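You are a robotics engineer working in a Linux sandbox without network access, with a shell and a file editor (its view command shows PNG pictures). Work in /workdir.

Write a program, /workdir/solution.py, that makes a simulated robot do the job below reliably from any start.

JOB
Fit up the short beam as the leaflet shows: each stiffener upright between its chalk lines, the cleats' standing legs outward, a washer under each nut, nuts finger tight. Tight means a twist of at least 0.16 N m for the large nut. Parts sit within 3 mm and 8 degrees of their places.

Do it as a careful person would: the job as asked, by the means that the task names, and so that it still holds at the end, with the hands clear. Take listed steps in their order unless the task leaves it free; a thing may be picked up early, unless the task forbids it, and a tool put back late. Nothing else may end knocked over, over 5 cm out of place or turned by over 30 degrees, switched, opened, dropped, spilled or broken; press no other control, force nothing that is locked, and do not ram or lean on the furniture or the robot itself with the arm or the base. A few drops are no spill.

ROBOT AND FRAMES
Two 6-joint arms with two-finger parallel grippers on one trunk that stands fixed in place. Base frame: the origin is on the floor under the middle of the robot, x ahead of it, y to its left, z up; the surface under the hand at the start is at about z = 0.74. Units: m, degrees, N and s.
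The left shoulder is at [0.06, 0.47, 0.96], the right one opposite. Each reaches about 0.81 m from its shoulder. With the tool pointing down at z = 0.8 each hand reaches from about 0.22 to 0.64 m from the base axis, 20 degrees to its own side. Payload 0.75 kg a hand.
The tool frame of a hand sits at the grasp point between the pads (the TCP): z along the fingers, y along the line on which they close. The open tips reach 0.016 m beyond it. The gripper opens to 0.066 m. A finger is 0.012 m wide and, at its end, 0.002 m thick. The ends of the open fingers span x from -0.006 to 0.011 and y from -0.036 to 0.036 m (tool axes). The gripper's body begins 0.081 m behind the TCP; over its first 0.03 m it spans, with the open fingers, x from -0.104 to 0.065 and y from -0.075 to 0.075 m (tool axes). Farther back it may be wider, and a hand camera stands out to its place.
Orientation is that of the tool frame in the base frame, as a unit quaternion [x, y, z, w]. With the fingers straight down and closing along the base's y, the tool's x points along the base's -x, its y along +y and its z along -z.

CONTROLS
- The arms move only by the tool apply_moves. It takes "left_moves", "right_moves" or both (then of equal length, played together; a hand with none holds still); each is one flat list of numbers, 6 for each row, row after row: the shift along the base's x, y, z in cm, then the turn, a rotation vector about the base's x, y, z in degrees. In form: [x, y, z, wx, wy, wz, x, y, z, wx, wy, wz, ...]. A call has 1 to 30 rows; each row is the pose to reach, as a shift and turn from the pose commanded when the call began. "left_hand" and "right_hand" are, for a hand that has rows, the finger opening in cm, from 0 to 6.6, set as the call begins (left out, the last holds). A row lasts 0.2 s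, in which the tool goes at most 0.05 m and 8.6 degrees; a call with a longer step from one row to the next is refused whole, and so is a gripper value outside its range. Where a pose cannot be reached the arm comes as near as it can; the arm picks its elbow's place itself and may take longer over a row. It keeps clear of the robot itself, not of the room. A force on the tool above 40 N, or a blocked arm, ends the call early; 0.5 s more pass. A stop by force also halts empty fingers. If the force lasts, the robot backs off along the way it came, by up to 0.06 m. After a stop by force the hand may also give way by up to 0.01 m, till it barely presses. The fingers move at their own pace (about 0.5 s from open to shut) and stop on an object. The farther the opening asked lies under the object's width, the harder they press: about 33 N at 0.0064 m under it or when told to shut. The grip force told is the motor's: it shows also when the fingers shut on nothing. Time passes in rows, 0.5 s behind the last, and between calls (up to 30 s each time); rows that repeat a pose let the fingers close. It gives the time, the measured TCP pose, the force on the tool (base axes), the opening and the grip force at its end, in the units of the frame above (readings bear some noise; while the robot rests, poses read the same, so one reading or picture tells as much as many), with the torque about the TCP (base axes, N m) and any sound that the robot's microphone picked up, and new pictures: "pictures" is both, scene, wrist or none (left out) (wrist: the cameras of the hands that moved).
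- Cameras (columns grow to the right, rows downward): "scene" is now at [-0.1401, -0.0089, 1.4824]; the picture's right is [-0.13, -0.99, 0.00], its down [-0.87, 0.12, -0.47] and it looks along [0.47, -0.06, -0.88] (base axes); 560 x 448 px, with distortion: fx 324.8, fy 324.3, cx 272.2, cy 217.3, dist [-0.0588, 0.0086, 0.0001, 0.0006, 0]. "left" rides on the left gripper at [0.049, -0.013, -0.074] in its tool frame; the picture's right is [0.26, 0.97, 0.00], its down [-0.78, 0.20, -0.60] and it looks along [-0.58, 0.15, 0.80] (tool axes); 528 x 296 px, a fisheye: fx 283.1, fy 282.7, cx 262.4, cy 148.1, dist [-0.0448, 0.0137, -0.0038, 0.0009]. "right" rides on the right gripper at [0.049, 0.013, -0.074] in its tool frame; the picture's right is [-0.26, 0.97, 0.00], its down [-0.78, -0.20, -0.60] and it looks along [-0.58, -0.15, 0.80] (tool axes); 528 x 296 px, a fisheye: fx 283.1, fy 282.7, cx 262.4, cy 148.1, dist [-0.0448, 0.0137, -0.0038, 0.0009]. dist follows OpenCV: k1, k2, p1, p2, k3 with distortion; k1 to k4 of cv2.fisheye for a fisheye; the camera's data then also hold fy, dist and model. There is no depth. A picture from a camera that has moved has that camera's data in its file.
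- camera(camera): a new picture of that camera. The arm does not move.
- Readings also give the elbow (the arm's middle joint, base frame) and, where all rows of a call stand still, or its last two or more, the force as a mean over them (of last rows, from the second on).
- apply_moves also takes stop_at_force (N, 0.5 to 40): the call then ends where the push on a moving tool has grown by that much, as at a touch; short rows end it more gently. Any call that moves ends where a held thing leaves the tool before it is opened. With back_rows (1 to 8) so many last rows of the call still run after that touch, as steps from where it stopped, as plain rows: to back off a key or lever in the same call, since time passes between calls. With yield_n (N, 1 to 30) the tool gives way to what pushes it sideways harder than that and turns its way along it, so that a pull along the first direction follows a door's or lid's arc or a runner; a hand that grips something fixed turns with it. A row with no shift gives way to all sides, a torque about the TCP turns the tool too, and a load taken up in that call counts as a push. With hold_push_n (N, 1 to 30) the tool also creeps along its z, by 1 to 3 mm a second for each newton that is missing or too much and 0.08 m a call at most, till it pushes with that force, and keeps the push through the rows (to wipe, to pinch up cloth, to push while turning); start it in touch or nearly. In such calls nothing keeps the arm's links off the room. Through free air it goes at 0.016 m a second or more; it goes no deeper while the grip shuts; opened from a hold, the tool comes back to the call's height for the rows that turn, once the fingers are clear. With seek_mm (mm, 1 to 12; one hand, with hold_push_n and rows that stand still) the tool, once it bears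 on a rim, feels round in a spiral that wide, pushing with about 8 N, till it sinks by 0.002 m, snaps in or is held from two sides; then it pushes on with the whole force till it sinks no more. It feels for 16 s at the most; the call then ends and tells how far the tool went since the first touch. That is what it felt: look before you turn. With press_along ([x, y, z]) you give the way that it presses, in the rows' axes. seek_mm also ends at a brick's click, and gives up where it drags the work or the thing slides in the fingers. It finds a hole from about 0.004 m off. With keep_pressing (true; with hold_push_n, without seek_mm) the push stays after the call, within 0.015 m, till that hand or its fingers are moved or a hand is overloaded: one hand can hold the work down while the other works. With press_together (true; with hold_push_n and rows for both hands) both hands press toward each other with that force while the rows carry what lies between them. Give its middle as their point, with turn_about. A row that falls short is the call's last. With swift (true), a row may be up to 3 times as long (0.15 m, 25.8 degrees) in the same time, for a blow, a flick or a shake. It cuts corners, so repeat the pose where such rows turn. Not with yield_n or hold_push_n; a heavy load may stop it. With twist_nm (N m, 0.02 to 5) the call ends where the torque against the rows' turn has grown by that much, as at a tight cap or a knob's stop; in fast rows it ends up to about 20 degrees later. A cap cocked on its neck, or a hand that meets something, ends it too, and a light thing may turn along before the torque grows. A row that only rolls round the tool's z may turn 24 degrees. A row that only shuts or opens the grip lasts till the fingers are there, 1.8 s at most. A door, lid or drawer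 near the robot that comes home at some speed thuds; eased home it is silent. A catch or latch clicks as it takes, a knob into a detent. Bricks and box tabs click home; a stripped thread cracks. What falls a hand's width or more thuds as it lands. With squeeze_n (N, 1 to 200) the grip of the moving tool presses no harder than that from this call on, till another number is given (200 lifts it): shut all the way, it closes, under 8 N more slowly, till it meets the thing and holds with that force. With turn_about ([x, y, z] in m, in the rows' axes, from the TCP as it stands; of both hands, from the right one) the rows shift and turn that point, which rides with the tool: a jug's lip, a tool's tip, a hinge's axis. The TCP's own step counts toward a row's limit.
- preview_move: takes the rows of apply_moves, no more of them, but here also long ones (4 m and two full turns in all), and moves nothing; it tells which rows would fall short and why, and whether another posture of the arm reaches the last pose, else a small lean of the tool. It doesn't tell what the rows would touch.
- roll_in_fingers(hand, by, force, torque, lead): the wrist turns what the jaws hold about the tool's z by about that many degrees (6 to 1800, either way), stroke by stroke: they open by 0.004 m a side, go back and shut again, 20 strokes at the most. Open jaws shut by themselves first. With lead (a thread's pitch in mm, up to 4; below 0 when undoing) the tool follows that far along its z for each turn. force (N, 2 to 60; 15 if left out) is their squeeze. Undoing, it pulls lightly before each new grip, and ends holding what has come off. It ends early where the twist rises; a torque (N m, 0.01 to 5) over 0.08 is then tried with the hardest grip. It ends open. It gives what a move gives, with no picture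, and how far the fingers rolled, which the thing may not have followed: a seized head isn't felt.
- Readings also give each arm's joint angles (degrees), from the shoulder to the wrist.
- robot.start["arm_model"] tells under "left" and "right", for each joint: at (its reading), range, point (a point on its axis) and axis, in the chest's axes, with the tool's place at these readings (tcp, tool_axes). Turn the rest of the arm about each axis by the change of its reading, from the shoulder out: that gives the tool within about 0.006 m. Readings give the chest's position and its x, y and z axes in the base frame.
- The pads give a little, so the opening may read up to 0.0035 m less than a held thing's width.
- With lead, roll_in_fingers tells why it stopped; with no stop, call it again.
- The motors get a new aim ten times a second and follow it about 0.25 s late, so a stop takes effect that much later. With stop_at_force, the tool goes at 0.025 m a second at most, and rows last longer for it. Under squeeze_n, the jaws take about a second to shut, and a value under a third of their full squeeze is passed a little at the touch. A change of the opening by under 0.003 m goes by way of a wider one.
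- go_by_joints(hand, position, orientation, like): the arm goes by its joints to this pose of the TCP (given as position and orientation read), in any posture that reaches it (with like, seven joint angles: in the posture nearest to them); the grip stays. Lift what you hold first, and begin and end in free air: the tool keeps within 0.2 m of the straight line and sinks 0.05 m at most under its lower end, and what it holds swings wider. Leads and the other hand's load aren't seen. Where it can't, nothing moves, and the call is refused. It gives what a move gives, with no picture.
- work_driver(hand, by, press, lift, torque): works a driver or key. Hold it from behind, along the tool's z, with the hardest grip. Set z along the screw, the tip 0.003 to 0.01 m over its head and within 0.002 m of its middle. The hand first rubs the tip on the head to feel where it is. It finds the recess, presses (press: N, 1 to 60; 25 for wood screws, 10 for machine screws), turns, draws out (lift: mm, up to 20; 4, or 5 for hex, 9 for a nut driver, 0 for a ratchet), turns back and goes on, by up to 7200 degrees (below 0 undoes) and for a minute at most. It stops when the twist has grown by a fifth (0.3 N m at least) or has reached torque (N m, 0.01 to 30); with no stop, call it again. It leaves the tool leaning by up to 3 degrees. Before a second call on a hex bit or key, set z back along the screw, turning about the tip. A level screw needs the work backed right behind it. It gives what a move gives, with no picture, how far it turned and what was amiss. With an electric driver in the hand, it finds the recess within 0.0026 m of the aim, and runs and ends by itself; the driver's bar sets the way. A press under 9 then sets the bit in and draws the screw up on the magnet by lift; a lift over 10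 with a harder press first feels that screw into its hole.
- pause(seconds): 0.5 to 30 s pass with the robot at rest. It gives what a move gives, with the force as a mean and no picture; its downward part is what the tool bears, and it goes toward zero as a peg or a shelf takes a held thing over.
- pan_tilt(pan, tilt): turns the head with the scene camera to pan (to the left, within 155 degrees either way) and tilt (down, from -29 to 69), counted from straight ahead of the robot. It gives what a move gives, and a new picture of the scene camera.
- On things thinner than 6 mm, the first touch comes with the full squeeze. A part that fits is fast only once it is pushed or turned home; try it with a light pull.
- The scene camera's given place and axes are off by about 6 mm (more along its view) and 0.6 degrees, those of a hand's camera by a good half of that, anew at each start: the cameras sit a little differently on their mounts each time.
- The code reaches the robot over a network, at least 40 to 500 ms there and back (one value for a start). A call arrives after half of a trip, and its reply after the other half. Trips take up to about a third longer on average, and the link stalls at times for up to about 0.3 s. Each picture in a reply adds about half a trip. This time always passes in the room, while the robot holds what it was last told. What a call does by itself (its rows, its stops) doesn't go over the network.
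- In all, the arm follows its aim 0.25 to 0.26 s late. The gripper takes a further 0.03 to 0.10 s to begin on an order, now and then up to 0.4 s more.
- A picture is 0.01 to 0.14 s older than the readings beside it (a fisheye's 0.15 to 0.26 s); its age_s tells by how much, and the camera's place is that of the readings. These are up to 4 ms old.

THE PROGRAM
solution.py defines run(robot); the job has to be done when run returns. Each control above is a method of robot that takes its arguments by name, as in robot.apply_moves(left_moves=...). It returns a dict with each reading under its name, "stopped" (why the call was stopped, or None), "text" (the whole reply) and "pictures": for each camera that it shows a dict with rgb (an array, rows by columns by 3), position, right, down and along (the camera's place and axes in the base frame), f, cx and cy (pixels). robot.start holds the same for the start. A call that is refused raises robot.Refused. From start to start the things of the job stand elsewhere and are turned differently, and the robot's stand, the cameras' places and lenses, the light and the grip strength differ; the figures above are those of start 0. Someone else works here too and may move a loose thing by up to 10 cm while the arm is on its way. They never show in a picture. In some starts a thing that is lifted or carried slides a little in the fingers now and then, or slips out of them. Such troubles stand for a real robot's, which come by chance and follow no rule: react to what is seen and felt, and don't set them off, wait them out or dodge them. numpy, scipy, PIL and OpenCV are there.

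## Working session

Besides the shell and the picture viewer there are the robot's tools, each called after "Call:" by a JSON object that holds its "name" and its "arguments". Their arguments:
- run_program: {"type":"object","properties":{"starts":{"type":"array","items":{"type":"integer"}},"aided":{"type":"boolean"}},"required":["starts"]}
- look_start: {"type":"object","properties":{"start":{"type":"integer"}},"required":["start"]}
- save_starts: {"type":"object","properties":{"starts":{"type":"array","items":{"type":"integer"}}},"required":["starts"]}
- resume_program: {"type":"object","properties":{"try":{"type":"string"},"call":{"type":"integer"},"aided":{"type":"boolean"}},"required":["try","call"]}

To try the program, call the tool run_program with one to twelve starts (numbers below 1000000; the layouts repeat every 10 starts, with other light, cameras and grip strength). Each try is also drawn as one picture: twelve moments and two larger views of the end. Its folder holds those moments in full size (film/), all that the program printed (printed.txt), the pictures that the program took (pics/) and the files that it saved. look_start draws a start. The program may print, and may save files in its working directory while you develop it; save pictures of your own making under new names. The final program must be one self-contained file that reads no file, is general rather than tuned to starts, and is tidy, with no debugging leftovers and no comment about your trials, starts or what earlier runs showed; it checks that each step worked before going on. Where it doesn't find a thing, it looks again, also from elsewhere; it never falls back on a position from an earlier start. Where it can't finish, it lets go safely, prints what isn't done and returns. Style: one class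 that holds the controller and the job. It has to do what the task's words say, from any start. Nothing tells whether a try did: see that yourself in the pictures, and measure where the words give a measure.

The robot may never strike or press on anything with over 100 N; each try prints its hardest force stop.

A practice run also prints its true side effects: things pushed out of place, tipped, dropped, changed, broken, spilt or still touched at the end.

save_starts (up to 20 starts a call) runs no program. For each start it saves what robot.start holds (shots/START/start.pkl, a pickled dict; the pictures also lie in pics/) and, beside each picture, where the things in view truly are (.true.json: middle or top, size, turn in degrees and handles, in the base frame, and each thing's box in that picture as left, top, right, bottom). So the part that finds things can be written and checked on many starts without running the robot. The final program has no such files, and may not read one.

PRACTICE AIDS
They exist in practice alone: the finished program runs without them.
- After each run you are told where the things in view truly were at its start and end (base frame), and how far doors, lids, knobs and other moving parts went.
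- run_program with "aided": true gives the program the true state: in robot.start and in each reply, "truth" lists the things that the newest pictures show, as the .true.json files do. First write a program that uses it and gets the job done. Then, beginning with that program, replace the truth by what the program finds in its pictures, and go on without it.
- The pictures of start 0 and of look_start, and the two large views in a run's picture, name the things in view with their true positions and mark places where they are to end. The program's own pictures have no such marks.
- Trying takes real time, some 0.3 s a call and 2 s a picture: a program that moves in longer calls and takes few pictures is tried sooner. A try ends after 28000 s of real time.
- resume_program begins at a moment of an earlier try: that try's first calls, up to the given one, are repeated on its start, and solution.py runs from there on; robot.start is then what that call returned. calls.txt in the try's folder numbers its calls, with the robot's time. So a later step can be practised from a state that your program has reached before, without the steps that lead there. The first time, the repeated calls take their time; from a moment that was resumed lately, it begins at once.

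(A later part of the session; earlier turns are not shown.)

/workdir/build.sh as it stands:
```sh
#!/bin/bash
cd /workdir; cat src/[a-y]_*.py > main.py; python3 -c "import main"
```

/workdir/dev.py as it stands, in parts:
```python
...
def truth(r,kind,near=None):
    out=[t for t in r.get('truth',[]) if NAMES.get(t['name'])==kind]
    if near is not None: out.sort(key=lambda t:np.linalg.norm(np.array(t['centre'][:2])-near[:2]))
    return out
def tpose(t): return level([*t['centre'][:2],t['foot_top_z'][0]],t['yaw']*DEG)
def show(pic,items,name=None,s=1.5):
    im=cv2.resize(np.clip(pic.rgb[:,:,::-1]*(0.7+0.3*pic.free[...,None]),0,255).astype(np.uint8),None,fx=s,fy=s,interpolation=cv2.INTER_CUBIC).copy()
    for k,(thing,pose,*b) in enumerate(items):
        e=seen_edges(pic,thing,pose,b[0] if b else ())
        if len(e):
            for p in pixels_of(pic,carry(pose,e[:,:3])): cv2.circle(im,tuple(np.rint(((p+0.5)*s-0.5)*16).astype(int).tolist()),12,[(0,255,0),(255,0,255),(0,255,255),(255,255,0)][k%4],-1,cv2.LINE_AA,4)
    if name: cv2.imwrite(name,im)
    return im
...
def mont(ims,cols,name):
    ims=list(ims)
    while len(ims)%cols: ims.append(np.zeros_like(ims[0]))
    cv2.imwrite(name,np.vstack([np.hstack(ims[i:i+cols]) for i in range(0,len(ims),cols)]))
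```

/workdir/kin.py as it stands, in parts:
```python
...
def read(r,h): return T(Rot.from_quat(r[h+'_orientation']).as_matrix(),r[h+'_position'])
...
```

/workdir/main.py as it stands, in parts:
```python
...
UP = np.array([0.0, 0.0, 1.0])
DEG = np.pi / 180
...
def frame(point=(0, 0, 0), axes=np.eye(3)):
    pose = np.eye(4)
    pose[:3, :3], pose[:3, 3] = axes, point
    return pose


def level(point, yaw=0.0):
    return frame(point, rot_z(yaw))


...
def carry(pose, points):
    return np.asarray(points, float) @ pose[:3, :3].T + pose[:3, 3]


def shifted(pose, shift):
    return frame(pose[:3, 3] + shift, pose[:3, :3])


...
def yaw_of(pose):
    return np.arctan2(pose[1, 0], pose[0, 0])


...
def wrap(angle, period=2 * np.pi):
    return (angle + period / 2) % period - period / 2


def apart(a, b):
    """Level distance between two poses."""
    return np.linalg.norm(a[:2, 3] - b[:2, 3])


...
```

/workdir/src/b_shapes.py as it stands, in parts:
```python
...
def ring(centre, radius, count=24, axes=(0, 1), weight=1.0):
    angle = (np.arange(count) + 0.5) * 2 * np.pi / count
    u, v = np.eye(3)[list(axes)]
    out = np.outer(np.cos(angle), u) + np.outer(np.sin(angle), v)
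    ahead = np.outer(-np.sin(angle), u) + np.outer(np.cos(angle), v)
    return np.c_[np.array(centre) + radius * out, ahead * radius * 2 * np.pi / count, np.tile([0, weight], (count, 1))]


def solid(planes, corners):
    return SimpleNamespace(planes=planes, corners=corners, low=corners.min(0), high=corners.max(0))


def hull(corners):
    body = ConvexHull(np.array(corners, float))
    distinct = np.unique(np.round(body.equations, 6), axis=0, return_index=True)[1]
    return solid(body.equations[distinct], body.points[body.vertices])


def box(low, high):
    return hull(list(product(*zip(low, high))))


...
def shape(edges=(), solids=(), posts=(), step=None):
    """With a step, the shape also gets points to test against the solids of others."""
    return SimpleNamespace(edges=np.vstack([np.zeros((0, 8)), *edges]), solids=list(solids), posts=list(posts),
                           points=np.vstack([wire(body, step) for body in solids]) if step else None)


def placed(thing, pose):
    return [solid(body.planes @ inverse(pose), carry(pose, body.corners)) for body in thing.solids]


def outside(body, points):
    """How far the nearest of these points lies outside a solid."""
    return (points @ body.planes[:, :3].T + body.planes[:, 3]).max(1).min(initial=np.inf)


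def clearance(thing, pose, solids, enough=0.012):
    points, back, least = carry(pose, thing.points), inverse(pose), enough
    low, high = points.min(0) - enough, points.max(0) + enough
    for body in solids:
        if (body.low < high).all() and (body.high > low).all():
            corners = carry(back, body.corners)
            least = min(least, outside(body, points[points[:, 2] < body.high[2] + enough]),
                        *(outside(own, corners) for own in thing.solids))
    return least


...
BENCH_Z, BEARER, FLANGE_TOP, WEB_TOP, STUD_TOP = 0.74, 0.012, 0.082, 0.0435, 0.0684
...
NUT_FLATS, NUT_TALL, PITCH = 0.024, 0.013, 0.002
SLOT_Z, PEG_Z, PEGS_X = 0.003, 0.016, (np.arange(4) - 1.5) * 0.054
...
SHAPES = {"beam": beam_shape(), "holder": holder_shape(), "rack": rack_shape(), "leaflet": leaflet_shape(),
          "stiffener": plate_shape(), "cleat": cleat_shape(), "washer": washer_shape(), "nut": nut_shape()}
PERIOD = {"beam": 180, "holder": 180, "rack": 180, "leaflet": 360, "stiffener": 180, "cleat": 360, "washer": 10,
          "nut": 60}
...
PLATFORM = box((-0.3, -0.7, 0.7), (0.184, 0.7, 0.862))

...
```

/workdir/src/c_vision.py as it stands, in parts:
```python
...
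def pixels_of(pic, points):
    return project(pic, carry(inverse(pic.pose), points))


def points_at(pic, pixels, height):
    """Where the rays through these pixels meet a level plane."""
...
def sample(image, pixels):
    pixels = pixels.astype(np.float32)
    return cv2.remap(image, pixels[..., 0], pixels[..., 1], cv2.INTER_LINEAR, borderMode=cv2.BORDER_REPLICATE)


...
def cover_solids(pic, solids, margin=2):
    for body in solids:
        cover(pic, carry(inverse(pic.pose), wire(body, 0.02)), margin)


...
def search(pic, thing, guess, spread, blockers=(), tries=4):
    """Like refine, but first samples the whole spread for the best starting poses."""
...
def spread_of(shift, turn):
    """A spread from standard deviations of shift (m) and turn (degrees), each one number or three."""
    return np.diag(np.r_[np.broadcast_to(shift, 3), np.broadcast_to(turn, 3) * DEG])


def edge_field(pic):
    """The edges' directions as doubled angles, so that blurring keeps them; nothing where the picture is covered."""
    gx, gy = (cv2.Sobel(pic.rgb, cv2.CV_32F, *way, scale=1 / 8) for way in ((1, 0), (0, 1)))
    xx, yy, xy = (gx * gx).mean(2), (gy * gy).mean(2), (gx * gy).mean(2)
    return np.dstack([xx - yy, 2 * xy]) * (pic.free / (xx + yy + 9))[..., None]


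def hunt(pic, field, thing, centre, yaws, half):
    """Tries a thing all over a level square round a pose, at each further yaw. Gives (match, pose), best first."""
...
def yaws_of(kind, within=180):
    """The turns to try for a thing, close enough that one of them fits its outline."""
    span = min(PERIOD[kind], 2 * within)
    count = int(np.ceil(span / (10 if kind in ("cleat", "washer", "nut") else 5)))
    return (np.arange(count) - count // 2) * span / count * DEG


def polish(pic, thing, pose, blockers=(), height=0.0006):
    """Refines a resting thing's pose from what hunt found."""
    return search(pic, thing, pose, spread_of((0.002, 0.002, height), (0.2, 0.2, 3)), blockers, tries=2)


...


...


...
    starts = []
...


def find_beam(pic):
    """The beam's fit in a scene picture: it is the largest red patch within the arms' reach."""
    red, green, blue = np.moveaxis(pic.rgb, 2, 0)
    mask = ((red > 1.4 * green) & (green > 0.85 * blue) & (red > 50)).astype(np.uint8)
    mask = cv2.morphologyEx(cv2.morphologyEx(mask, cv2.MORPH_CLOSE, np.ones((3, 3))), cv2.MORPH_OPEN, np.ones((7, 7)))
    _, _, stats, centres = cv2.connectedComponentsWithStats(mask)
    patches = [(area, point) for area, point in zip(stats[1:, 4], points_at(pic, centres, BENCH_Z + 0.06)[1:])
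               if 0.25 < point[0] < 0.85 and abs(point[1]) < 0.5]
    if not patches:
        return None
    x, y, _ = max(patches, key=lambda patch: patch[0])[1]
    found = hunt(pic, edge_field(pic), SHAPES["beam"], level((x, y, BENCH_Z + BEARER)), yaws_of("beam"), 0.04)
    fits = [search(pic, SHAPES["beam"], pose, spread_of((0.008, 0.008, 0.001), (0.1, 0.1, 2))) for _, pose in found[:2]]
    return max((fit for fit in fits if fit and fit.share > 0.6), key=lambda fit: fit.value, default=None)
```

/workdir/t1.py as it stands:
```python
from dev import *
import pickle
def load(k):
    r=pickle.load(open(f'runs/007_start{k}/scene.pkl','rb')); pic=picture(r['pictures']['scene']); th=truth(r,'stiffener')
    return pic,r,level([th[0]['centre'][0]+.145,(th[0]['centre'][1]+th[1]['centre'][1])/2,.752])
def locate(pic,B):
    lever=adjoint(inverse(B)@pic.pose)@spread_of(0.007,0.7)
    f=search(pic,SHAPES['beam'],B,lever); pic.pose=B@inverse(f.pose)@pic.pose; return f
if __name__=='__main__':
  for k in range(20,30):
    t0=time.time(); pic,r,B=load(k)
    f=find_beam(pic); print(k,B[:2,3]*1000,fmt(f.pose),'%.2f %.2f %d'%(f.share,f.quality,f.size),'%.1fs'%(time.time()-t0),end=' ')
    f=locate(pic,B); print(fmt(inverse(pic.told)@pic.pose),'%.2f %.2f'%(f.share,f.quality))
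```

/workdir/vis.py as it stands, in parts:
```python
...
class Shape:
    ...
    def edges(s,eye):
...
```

View /workdir/v/a.png

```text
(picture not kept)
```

```bash
cd /workdir && python3 - <<'E'
import re
s=open('src/c_vision.py').read()
a=s.index('def scan(pic'); b=s.index('def find_beam')
s=s[:a]+'''def tones(pic, beam):
    """The picture's colours as multiples of the bench's colour."""
    pixels = np.argwhere(pic.free[::4, ::4])[:, ::-1] * 4
    points = points_at(pic, pixels, beam[2, 3] - BEARER)
    near = (np.linalg.norm(points - beam[:3, 3], axis=1) < 0.5) & (np.abs(points[:, 0] - beam[0, 3]) < 0.22)
    colours = pic.rgb[pixels[near, 1], pixels[near, 0]] if near.sum() > 50 else pic.rgb.reshape(-1, 3)
    return pic.rgb / np.maximum(np.median(colours, 0), 1)


def find_bench(pic, beam):
    """The bench's top as a solid: the largest plain patch of its colour."""
    tone = tones(pic, beam)
    plain = (np.abs(tone - 1).max(2) < 0.35) & (np.ptp(tone, axis=2) < 0.15) & (pic.free > 0)
    plain &= np.linalg.norm(edge_field(pic), axis=2) < 0.45
    _, labels, stats, _ = cv2.connectedComponentsWithStats(cv2.erode(plain.astype(np.uint8), np.ones((3, 3))), 4)
    pixels = np.argwhere(labels == 1 + stats[1:, 4].argmax())[:, ::-1]
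    points = points_at(pic, pixels, beam[2, 3] - BEARER)
    return hull(np.r_[points - 0.5 * UP, points + 0.5 * UP])


def scan(pic, kind, beam, area, height=-BEARER):
    """Fits of a thing that rests within an area (a solid), at this height in the beam's frame; best first."""
    thing, tone = SHAPES[kind], tones(pic, beam).mean(2)
    low, high = TONE.get(kind, (0, np.inf))
    likely = cv2.dilate(((tone > low) & (tone < high)).astype(np.uint8) * pic.free, np.ones((5, 5)))
    field = edge_field(pic) * likely[..., None]
    size, tall = np.ptp(thing.edges[:, :2]), thing.edges[:, 2].max()
    pixels = np.argwhere(np.linalg.norm(field, axis=2) > 0.5)[:, ::-1]
    points = points_at(pic, pixels, beam[2, 3] + height + tall / 2) if len(pixels) else np.zeros((0, 3))
    points = points[(points @ area.planes[:, :3].T + area.planes[:, 3]).max(1) < 0]
    half, found = np.clip(size / 3, 0.012, 0.035), []
    cells, counts = np.unique(np.rint(points[:, :2] / (1.5 * half)), axis=0, return_counts=True)
    for cell, count in sorted(zip(cells.tolist(), counts), key=lambda item: -item[1])[:80]:
        centre = np.r_[np.array(cell) * 1.5 * half, beam[2, 3] + height]
        if count > 0.4 * half * pic.focal[0] / np.linalg.norm(centre - pic.pose[:3, 3]):
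            found += hunt(pic, field, thing, level(centre), yaws_of(kind), half)[:3]
    starts = []
    for _, pose in sorted(found, key=lambda result: -result[0]):
        if len(starts) < 24 and sum(apart(pose, other) < size / 3 for other in starts) < 3:
            starts.append(pose)
    fits = [fit for fit in (polish(pic, thing, pose) for pose in starts) if fit]
    for fit in fits:
        fit.kind = kind
    return sorted(fits, key=lambda fit: -fit.value)


'''+s[b:]
open('src/c_vision.py','w').write(s)
s=open('src/b_shapes.py').read()
s=s.replace('PLATFORM = box','TONE = {"nut": (0, 0.62), "holder": (1.3, np.inf), "rack": (1.3, np.inf)}\nPLATFORM = box')
open('src/b_shapes.py','w').write(s)
E
./build.sh; cat > t2.py <<'E'
from t1 import *
def distinct(fits,d):
    out=[]
    for f in fits:
        if all(apart(f.pose,g.pose)>d for g in out): out.append(f)
    return out
ims=[]
for k in range(20,30):
    pic,r,B=load(k); locate(pic,B); cover_solids(pic,placed(SHAPES['beam'],B)+[box((-0.3,-0.7,0.7),(0.168,0.7,0.862))],1); items=[]
    h=hunt(pic,edge_field(pic),SHAPES['leaflet'],shifted(B,(.23,0,-.012)),yaws_of('leaflet',25),.16)
    f=max((search(pic,SHAPES['leaflet'],q,spread_of((.012,.012,.0005),(.05,.05,3))) for _,q in h[:3]),key=lambda f:f.value)
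    cover_solids(pic,placed(SHAPES['leaflet'],f.pose)); bench=find_bench(pic,B); print(k,(bench.low-B[:3,3])[:2]*1000,(bench.high-B[:3,3])[:2]*1000)
    for kind,n,m in (('rack',2,1),('holder',3,2),('nut',5,4),('cleat',3,2)):
        t0=time.time(); fits=distinct(scan(pic,kind,B,bench),.02 if kind=='nut' else .06)[:n]
        s=''
        for f in fits:
            t=truth(r,kind,f.pose[:3,3]); e=''
            if t: e=f"{(f.pose[:2,3]-t[0]['centre'][:2])*1000} {wrap(yaw_of(f.pose)/DEG-t[0]['yaw'],PERIOD[kind]):.0f}" if apart(f.pose,tpose(t[0]))<.02 else 'X'
            else: e=f"{np.rint((f.pose[:2,3]-B[:2,3])*1000)} {yaw_of(f.pose)/DEG:.0f}"
            s+=f" | {e} s{f.share:.2f} q{f.quality:.2f} n{f.size:.0f}"
        for f in fits[:m]:
            items.append((SHAPES[kind],f.pose)); cover_solids(pic,placed(SHAPES[kind],f.pose)+(placed(SHAPES['stiffener'],f.pose) if kind=='holder' else []))
        print('  ',kind,'%.1fs'%(time.time()-t0),s)
    im=show(pic,items,s=2); cv2.polylines(im,[cv2.convexHull(np.rint(2*pixels_of(pic,bench.corners*(1,1,0)+(0,0,.74))).astype(np.int32))],True,(0,0,255)); ims.append(im[270:620,100:1020])
mont(ims,2,'v/a.png')
E
python3 t2.py
```

```text
20 [-203.1 -635.2] [403.5 644.8]
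   rack 1.8s  | [-175.  103.] -90 s0.92 q0.73 n40 | [-139.  347.] -91 s0.74 q0.62 n38
   holder 1.1s  | [-138. -347.] -86 s0.80 q0.67 n31 | [-139.  344.] 85 s0.75 q0.58 n32 | [-151. -257.] -75 s0.40 q0.29 n31
   nut 0.9s  | [-0. -0.] -5 s0.84 q0.70 n11 | [-3.6 -0.4] -1 s0.89 q0.61 n8 | X s0.50 q0.40 n10 | [-0.5 -0.1] -11 s0.84 q0.74 n5 | X s0.55 q0.34 n10
   cleat 4.8s  | [1.8 0.3] -1 s0.87 q0.68 n47 | X s0.71 q0.51 n43 | X s0.75 q0.51 n43
21 [-253.6 -637.9] [401.2 640.6]
   rack 1.8s  | [-174.  105.] -90 s0.98 q0.81 n38 | [-137. -350.] -89 s0.74 q0.62 n36
   holder 1.0s  | [-137. -346.] -86 s0.76 q0.59 n31 | [-134.  346.] -90 s0.69 q0.56 n31 | [-149. -278.] -82 s0.60 q0.37 n31
   nut 1.0s  | [-0.9  0.3] -30 s0.79 q0.71 n10 | [-1.   0.7] -3 s0.79 q0.71 n10 | [0. 0.] 2 s0.79 q0.69 n10 | [-0.1 -1. ] -18 s0.79 q0.68 n7
   cleat 5.1s  | [0.9 2.1] 0 s0.94 q0.70 n54 | [ 4.8 -2.2] 1 s0.87 q0.63 n48 | X s0.61 q0.49 n43
22 [-251.8 -640.8] [392.3 638. ]
   rack 1.7s  | [-173.  105.] -90 s0.96 q0.74 n41 | [-137. -342.] -88 s0.72 q0.55 n38
   holder 1.0s  | [-136. -346.] -86 s0.87 q0.70 n33 | [-135.  346.] -89 s0.73 q0.59 n33 | [-142. -270.] -85 s0.52 q0.41 n33
   nut 1.2s  | [-0.3  0.6] -15 s0.82 q0.70 n12 | [-0.7  1.1] 1 s0.82 q0.70 n11 | [0.  0.4] 5 s0.80 q0.71 n11 | [-1.   1.3] -1 s0.81 q0.69 n11 | X s0.63 q0.41 n10
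   cleat 5.3s  | [2.4 1.2] 1 s0.92 q0.68 n56 | [-0.1 -1.2] -0 s0.80 q0.52 n46 | X s0.70 q0.48 n46
23 [-204.7 -637.3] [401.2 -18.2]
   rack 0.7s  | [-141. -351.] -87 s0.76 q0.50 n41 | [-174. -432.] 88 s0.35 q0.22 n42
   holder 0.0s 
   nut 1.0s  | [-0.9 -0.1] 15 s0.84 q0.69 n13 | [-1.5  1.4] -6 s0.79 q0.68 n12 | [-0.  -0.8] -3 s0.81 q0.69 n11 | [ 1.2 -0.5] -21 s0.80 q0.61 n12 | X s0.48 q0.41 n11
   cleat 3.3s  | [ 2.1 -0.8] -1 s0.85 q0.65 n64 | X s0.38 q0.36 n49 | X s0.46 q0.29 n56
24 [-267.4 -639. ] [406. 646.]
   rack 1.8s  | [-176.  105.] -90 s0.91 q0.73 n42 | [-176.  182.] -89 s0.67 q0.56 n42
   holder 1.1s  | [-139.  346.] -92 s0.78 q0.63 n35 | [-139. -346.] -87 s0.78 q0.62 n35 | [-147.  278.] 80 s0.61 q0.45 n27
   nut 1.2s  | [-2.3  0. ] -4 s0.80 q0.68 n12 | [-1.   0.2] 8 s0.78 q0.66 n11 | [-1.5  0.4] 11 s0.75 q0.64 n11 | [ 2.8 -0.9] -16 s0.73 q0.63 n9
   cleat 5.1s  | [4.  3.7] 1 s0.91 q0.64 n56 | [0.6 0.7] 3 s0.84 q0.53 n49 | X s0.67 q0.50 n49
25 [-200.2   58.5] [402.1 639.2]
   rack 1.0s  | [-175.  102.] -90 s0.89 q0.72 n44 | [-174.  208.] -91 s0.61 q0.46 n44
   holder 0.4s  | [-143.  344.] -90 s0.83 q0.58 n36 | [-147.  253.] 86 s0.55 q0.39 n27
   nut 0.7s  | X s0.61 q0.43 n10 | X s0.48 q0.35 n11 | X s0.39 q0.36 n10 | X s0.46 q0.27 n10 | X s0.34 q0.26 n10
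   cleat 3.9s  | X s0.69 q0.47 n48 | X s0.61 q0.47 n48 | X s0.66 q0.46 n48
26 [-265.3 -640. ] [371.4 640.5]
   rack 2.0s  | [-175.  108.] -90 s0.94 q0.79 n38 | [-175.  186.] -90 s0.73 q0.58 n38
   holder 1.1s  | [-135. -349.] -89 s0.88 q0.77 n30 | [-137.  332.] -90 s0.87 q0.61 n31 | [-137. -417.] 87 s0.56 q0.45 n31
   nut 1.1s  | [-0.4  0.6] -7 s0.78 q0.68 n11 | [ 0.4 -1.6] -8 s0.87 q0.68 n11 | [ 0.1 -0.3] 9 s0.81 q0.68 n11 | [-0.2 -0.7] -5 s0.77 q0.70 n10 | X s0.59 q0.45 n10
   cleat 4.8s  | [-0.9 -2.4] 1 s0.89 q0.64 n57 | [1.5 0.6] -0 s0.85 q0.64 n45 | X s0.63 q0.44 n33
27 [-265.  -639.9] [401.8 636.7]
   rack 1.4s  | [-174.  103.] -90 s0.93 q0.80 n34 | [-175.  217.] -90 s0.75 q0.54 n33
   holder 0.7s  | [-135. -347.] -90 s0.93 q0.82 n27 | [-136.  343.] -89 s0.91 q0.69 n27
   nut 1.1s  | [-1.2 -0. ] -6 s0.78 q0.73 n10 | [ 0.5 -0.6] 2 s0.82 q0.70 n10 | [ 0.8 -0.8] 16 s0.74 q0.70 n9 | [1.1 0.8] 6 s0.68 q0.59 n6 | X s0.63 q0.44 n8
   cleat 4.3s  | [ 1.5 -2.2] -1 s0.85 q0.55 n39 | X s0.59 q0.51 n39 | X s0.87 q0.57 n32
28 [-266.3 -640.1] [404.3 640.4]
   rack 1.7s  | [-175.  105.] -90 s0.95 q0.74 n39 | [-175.   28.] -90 s0.67 q0.54 n39
   holder 1.0s  | [-137. -346.] -86 s0.80 q0.69 n31 | [-138.  345.] 85 s0.77 q0.63 n32 | [-146. -270.] -77 s0.55 q0.39 n32
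   nut 1.0s  | [-1.1 -1.3] -7 s0.82 q0.66 n11 | [-1.2 -1. ] 2 s0.75 q0.64 n11 | [0.4 0.9] 26 s0.75 q0.65 n8 | [1.4 0.9] 1 s0.71 q0.61 n8 | X s0.70 q0.37 n10
   cleat 5.2s  | [ 3.7 -2. ] -0 s0.84 q0.54 n54 | [0.4 1. ] -1 s0.80 q0.56 n45 | X s0.64 q0.47 n45
29 [-254.8 -642.2] [404.7 642.4]
   rack 1.4s  | [-174.  107.] -91 s0.86 q0.67 n44 | [-173.   20.] -89 s0.62 q0.45 n44
   holder 0.9s  | [-140. -343.] -86 s0.76 q0.58 n36 | [-150. -260.] -76 s0.45 q0.33 n36 | [-150.  250.] 76 s0.66 q0.50 n21
   nut 1.0s  | [-0.8  0.1] 8 s0.86 q0.66 n13 | [0.8 0.2] 1 s0.83 q0.69 n12 | [0.3 0.9] -11 s0.79 q0.64 n11 | X s0.62 q0.53 n12 | X s0.57 q0.44 n12
   cleat 4.6s  | [3.6 2.8] 1 s0.84 q0.63 n54 | [ 0.9 -0.4] -2 s0.95 q0.73 n40 | X s0.74 q0.48 n49
```

View /workdir/v/a.png

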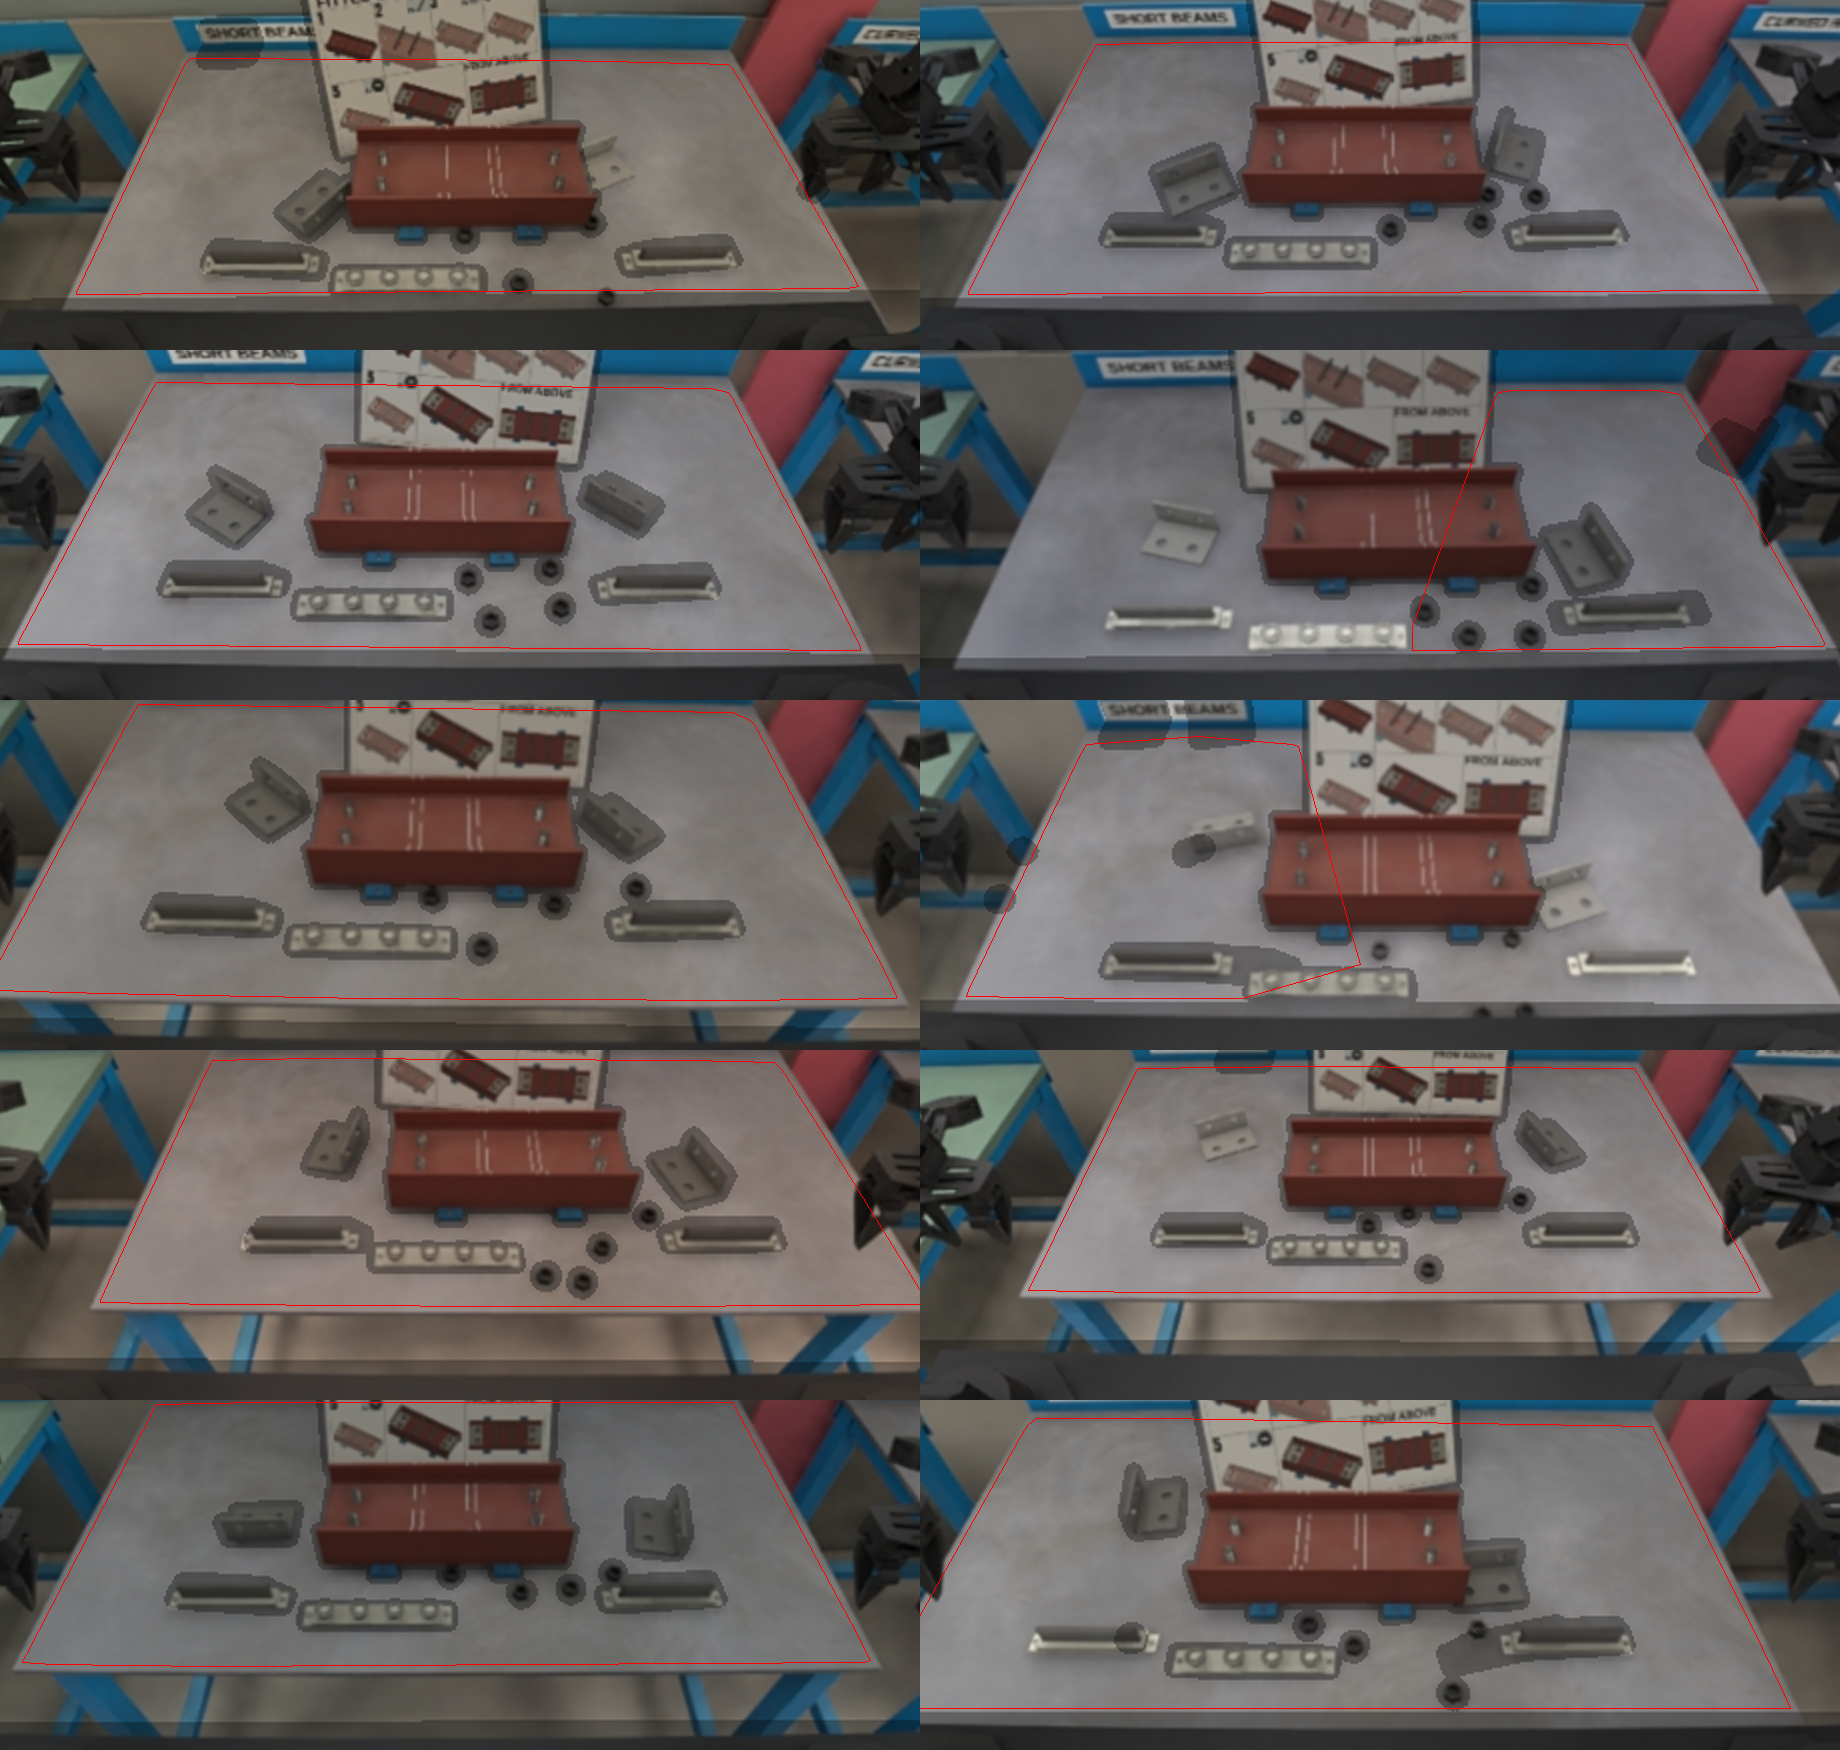

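```bash
cd /workdir && python3 - <<'E'
s=open('src/c_vision.py').read()
a=s.index('def find_bench'); b=s.index('def scan(pic')
s=s[:a]+'''def find_bench(pic, beam):
    """The room over the bench as a solid: it spans the large plain patches of the bench's colour."""
    tone = tones(pic, beam)
    plain = (np.abs(tone - 1).max(2) < 0.35) & (np.ptp(tone, axis=2) < 0.15) & (pic.free > 0)
    plain &= np.linalg.norm(edge_field(pic), axis=2) < 0.45
    _, labels, stats, centres = cv2.connectedComponentsWithStats(cv2.erode(plain.astype(np.uint8), np.ones((3, 3))), 4)
    height = beam[2, 3] - BEARER
    areas = stats[:, 4] * (np.abs(points_at(pic, centres, height) - beam[:3, 3]) < (0.3, 0.5, 1)).all(1)
    large = np.isin(labels, 1 + np.flatnonzero(areas[1:] > 0.3 * areas[1:].max()))
    points = points_at(pic, np.argwhere(cv2.dilate(large.astype(np.uint8), np.ones((5, 5))))[:, ::-1], height)
    return hull(np.r_[points, points + 0.2 * UP])


def keep_to(pic, area):
    """Marks all but the floor of a solid as not to be looked at."""
    points = points_at(pic, np.argwhere(pic.free >= 0)[:, ::-1], area.low[2]) + 0.01 * UP
    pic.free &= (depth_in(area, points) > 0).reshape(pic.free.shape)


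'''+s[b:]
s=s.replace('''    points = points[(points @ area.planes[:, :3].T + area.planes[:, 3]).max(1) < 0]
''','''    points = points[depth_in(area, points) > 0]
''')
s=s.replace("np.ones((5, 5)))\n    field = edge_field(pic) * likely","np.ones((9, 9)))\n    field = edge_field(pic) * likely")
s=s.replace('''    fits = [fit for fit in (polish(pic, thing, pose) for pose in starts) if fit]
    for fit in fits:
        fit.kind = kind
    return sorted(fits, key=lambda fit: -fit.value)
''','''    return sorted(filter(None, (polish(pic, thing, pose) for pose in starts)), key=lambda fit: -fit.value)
''')
s=s.replace('''def find_beam''','''def darkness(pic, beam, pose):
    """The brightness of a nut's top against the bench's."""
    top = pixels_of(pic, carry(pose, ring((0, 0, NUT_TALL), 0.01)[:, :3]))
    return np.median(sample(tones(pic, beam).mean(2), top[None]))


def find_leaflet(pic, beam):
    thing = SHAPES["leaflet"]
    found = hunt(pic, edge_field(pic), thing, shifted(beam, (0.23, 0, -BEARER)), yaws_of("leaflet", 30), 0.18)
    fits = [search(pic, thing, pose, spread_of((0.012, 0.012, 0.0005), (0.05, 0.05, 3))) for _, pose in found[:3]]
    return max((fit for fit in fits if fit and fit.share > 0.8), key=lambda fit: fit.value, default=None)


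def find_beam''')
open('src/c_vision.py','w').write(s)
s=open('src/b_shapes.py').read()
s=s.replace('''def outside(body, points):
    """How far the nearest of these points lies outside a solid."""
    return (points @ body.planes[:, :3].T + body.planes[:, 3]).max(1).min(initial=np.inf)
''','''def depth_in(body, points):
    """How deep points lie in a solid; below zero outside."""
    return -(points @ body.planes[:, :3].T + body.planes[:, 3]).max(1)


def joined(thing, other, pose):
    """One shape of a thing and another that stands at this pose in its frame."""
    edges = np.c_[carry(pose, other.edges[:, :3]), other.edges[:, 3:6] @ pose[:3, :3].T, other.edges[:, 6:]]
    return shape([thing.edges, edges], thing.solids + placed(other, pose), thing.posts)
''')
s=s.replace('''            least = min(least, outside(body, points[points[:, 2] < body.high[2] + enough]),
                        *(outside(own, corners) for own in thing.solids))''','''            near = points[((points > body.low - enough) & (points < body.high + enough)).all(1)]
            least = min(least, -depth_in(body, near).max(initial=-enough),
                        *(-depth_in(own, corners).max() for own in thing.solids))''')
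s=s.replace('''PERIOD = {"beam": 180, "holder": 180, "rack": 180, "leaflet": 360, "stiffener": 180, "cleat": 360, "washer": 10,
          "nut": 60}''','''SHAPES["full holder"] = joined(SHAPES["holder"], SHAPES["stiffener"], level((0, 0, SLOT_Z)))
PERIOD = {"beam": 180, "full holder": 180, "rack": 180, "leaflet": 360, "stiffener": 180, "cleat": 360, "washer": 10,
          "nut": 60}''')
s=s.replace('"holder": (1.3, np.inf), "rack": (1.3, np.inf)','"full holder": (1.2, np.inf), "rack": (1.2, np.inf)')
open('src/b_shapes.py','w').write(s)
E
./build.sh; cat > t2.py <<'E'
from t1 import *
def distinct(fits,d):
    out=[]
    for f in fits:
        if all(apart(f.pose,g.pose)>d for g in out): out.append(f)
    return out
for k in range(20,30):
    pic,r,B=load(k); locate(pic,B); cover_solids(pic,placed(SHAPES['beam'],B),1); items=[]
    cover_solids(pic,placed(SHAPES['leaflet'],find_leaflet(pic,B).pose)); bench=find_bench(pic,B); keep_to(pic,bench); print(k,(bench.low-B[:3,3])[:2]*1000,(bench.high-B[:3,3])[:2]*1000)
    for kind,n,m in (('rack',2,1),('full holder',3,2),('nut',5,4),('cleat',3,2)):
        t0=time.time(); fits=distinct(scan(pic,kind,B,bench),.02 if kind=='nut' else .06)[:n]
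        s=''
        for f in fits:
            t=truth(r,kind,f.pose[:3,3]); e=''
            if t: e=f"{np.linalg.norm(f.pose[:2,3]-t[0]['centre'][:2])*1000:.0f}mm {wrap(yaw_of(f.pose)/DEG-t[0]['yaw'],PERIOD[kind]):.0f}" if apart(f.pose,tpose(t[0]))<.02 else 'X'
            else: e=f"{np.rint((f.pose[:2,3]-B[:2,3])*1000)} {yaw_of(f.pose)/DEG:.0f}"
            s+=f" | {e} s{f.share:.2f} q{f.quality:.2f} n{f.size:.0f}"+(f" d{darkness(pic,B,f.pose):.2f}" if kind=='nut' else '')
        for f in fits[:m]:
            if kind!='nut' or darkness(pic,B,f.pose)<.65: cover_solids(pic,placed(SHAPES[kind],f.pose))
        print('  ',kind[:4],s)
E
python3 t2.py
```

```text
20 [-223.5 -646.9] [419.  659.4]
   rack  | [-175.  103.] -90 s0.92 q0.73 n40 | [-175.   26.] -90 s0.66 q0.50 n40
   full  | [-145. -347.] -90 s0.81 q0.68 n45 | [-145.  343.] -90 s0.70 q0.58 n46 | [-70. 268.] -35 s0.57 q0.36 n39
   nut  | 3mm -5 s0.87 q0.69 n11 d0.43 | 2mm 3 s0.88 q0.72 n10 d0.49 | 4mm -1 s0.89 q0.61 n8 d0.40 | X s0.68 q0.47 n10 d0.65 | 0mm -11 s0.84 q0.74 n5 d0.40
   clea  | 3mm -1 s0.92 q0.69 n40 | 2mm -3 s0.91 q0.61 n32 | X s0.52 q0.26 n29
21 [-272.7 -648.7] [417.2 655.6]
   rack  | [-174.  105.] -90 s0.98 q0.81 n38 | [-138.  350.] 87 s0.80 q0.57 n36
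   full  | [-144.  346.] -90 s0.80 q0.64 n44 | [-144. -346.] -90 s0.79 q0.62 n44 | [-180.  293.] 83 s0.58 q0.35 n36
   nut  | 1mm -30 s0.79 q0.71 n10 d0.46 | 1mm -3 s0.79 q0.71 n10 d0.44 | 0mm 2 s0.79 q0.69 n10 d0.53 | 1mm -18 s0.79 q0.68 n7 d0.42
   clea  | 2mm 0 s0.94 q0.71 n57 | 5mm 1 s0.87 q0.63 n48 | X s0.69 q0.42 n44
22 [-272.9 -652.6] [407.2 652.2]
   rack  | [-176.  105.] -90 s0.89 q0.71 n41 | [-137. -342.] -88 s0.72 q0.55 n38
   full  | [-144. -346.] -90 s0.74 q0.64 n47 | [-144.  346.] -90 s0.76 q0.64 n47 | [-180.  293.] 83 s0.56 q0.35 n39
   nut  | 1mm -15 s0.82 q0.70 n12 d0.55 | 1mm 1 s0.82 q0.70 n11 d0.47 | 0mm 5 s0.80 q0.71 n11 d0.52 | 2mm -1 s0.81 q0.69 n11 d0.43 | X s0.72 q0.45 n10 d0.86
   clea  | 3mm 1 s0.92 q0.68 n56 | 1mm -0 s0.80 q0.52 n46 | X s0.58 q0.40 n57
23 [-222.3 -647.6] [420.4 656.9]
   rack  | [-175.  103.] -89 s0.84 q0.67 n44 | [-139. -345.] -90 s0.65 q0.52 n41
   full  | [-145.  343.] -90 s0.68 q0.60 n50 | [-144. -347.] -90 s0.72 q0.60 n50 | [-183. -243.] -85 s0.45 q0.29 n51
   nut  | 1mm 15 s0.84 q0.67 n13 d0.58 | 2mm -6 s0.79 q0.68 n12 d0.50 | 1mm -3 s0.81 q0.69 n11 d0.49 | 1mm -21 s0.80 q0.61 n12 d0.63 | X s0.58 q0.49 n8 d0.27
   clea  | 4mm 1 s0.92 q0.68 n62 | 2mm -1 s0.85 q0.65 n64 | X s0.46 q0.29 n56
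24 [-273.7 -648.2] [420.5 659.2]
   rack  | [-176.  105.] -90 s0.91 q0.73 n42 | [-176.  182.] -89 s0.67 q0.56 n42
   full  | [-146. -345.] -91 s0.70 q0.59 n51 | [-143.  347.] -90 s0.74 q0.58 n51 | [-177.  293.] 86 s0.50 q0.35 n42
   nut  | 2mm -4 s0.80 q0.68 n12 d0.50 | 1mm 8 s0.78 q0.66 n11 d0.41 | 2mm 11 s0.75 q0.64 n11 d0.47 | 3mm -16 s0.73 q0.63 n9 d0.38
   clea  | 5mm 1 s0.91 q0.64 n56 | 2mm 4 s0.86 q0.54 n49 | X s0.66 q0.44 n46
25 [-221.  -647.7] [415.8 652. ]
   rack  | [-175.  102.] -90 s0.89 q0.72 n44 | [-139. -345.] -89 s0.71 q0.55 n42
   full  | [-145. -347.] -90 s0.82 q0.66 n50 | [-144.  343.] -90 s0.70 q0.61 n51 | [-173.  290.] 87 s0.45 q0.35 n39
   nut  | 1mm -5 s0.80 q0.68 n11 d0.54 | 2mm -2 s0.79 q0.63 n10 d0.46 | X s0.61 q0.43 n10 d0.67 | 3mm 27 s0.48 q0.51 n8 d0.64 | X s0.58 q0.41 n10 d0.28
   clea  | 3mm 0 s0.90 q0.66 n53 | 0mm -1 s0.78 q0.54 n46 | X s0.47 q0.36 n31
26 [-272.5 -650.6] [387.  649.9]
   rack  | [-175.  108.] -90 s0.94 q0.79 n38 | [-175.  186.] -89 s0.73 q0.56 n38
   full  | [-144.  347.] -90 s0.70 q0.64 n45 | [-145. -349.] -90 s0.66 q0.60 n45 | [-153. -245.] -80 s0.44 q0.28 n45
   nut  | 1mm -7 s0.78 q0.68 n11 d0.50 | 2mm -8 s0.87 q0.68 n11 d0.56 | 0mm 9 s0.81 q0.68 n11 d0.51 | 1mm -5 s0.77 q0.70 n10 d0.48 | X s0.52 q0.40 n12 d0.27
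   clea  | 3mm 1 s0.89 q0.64 n57 | 2mm -0 s0.85 q0.64 n45 | X s0.54 q0.39 n46
27 [-273.1 -653.7] [420.1 651. ]
   rack  | [-174.  103.] -90 s0.93 q0.80 n34 | [-175.  217.] -90 s0.75 q0.54 n33
   full  | [-145. -347.] -90 s0.71 q0.67 n40 | [-174.  336.] -86 s0.68 q0.47 n41 | [-138.  387.] -86 s0.46 q0.31 n40
   nut  | 1mm -6 s0.78 q0.73 n10 d0.49 | 1mm 2 s0.82 q0.70 n10 d0.58 | 1mm 16 s0.74 q0.70 n9 d0.49 | X s0.84 q0.54 n8 d0.72 | 1mm 6 s0.68 q0.59 n6 d0.35
   clea  | 3mm -1 s0.85 q0.55 n39 | X s0.87 q0.57 n32 | X s0.62 q0.35 n50
28 [-273.1 -653.7] [420.  654.8]
   rack  | [-175.  105.] -90 s0.95 q0.74 n39 | [-175.   28.] -90 s0.67 q0.54 n39
   full  | [-144.  345.] -90 s0.73 q0.64 n46 | [-145. -346.] -90 s0.76 q0.61 n46 | [-183.  293.] 80 s0.53 q0.32 n41
   nut  | 2mm -7 s0.82 q0.66 n11 d0.48 | 2mm 2 s0.75 q0.64 n11 d0.46 | 1mm 6 s0.80 q0.64 n9 d0.43 | 2mm 1 s0.71 q0.61 n8 d0.36 | X s0.70 q0.37 n10 d0.65
   clea  | 4mm -0 s0.84 q0.54 n54 | 1mm -1 s0.80 q0.56 n45 | X s0.46 q0.25 n49
29 [-274.  -652.4] [418.8 655.8]
   rack  | [-174.  107.] -91 s0.86 q0.67 n44 | [-137.  344.] 87 s0.71 q0.52 n41
   full  | [-144.  348.] -90 s0.83 q0.70 n51 | [-147. -343.] -90 s0.70 q0.58 n52 | [-144.  280.] 84 s0.51 q0.35 n43
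   nut  | 2mm 4 s0.84 q0.71 n12 d0.46 | 1mm 8 s0.86 q0.66 n13 d0.56 | 1mm 1 s0.83 q0.69 n12 d0.58 | 1mm -11 s0.79 q0.64 n11 d0.50 | X s0.55 q0.38 n11 d0.92
   clea  | 5mm 1 s0.84 q0.63 n54 | 1mm -2 s0.95 q0.73 n40 | X s0.56 q0.31 n49
```

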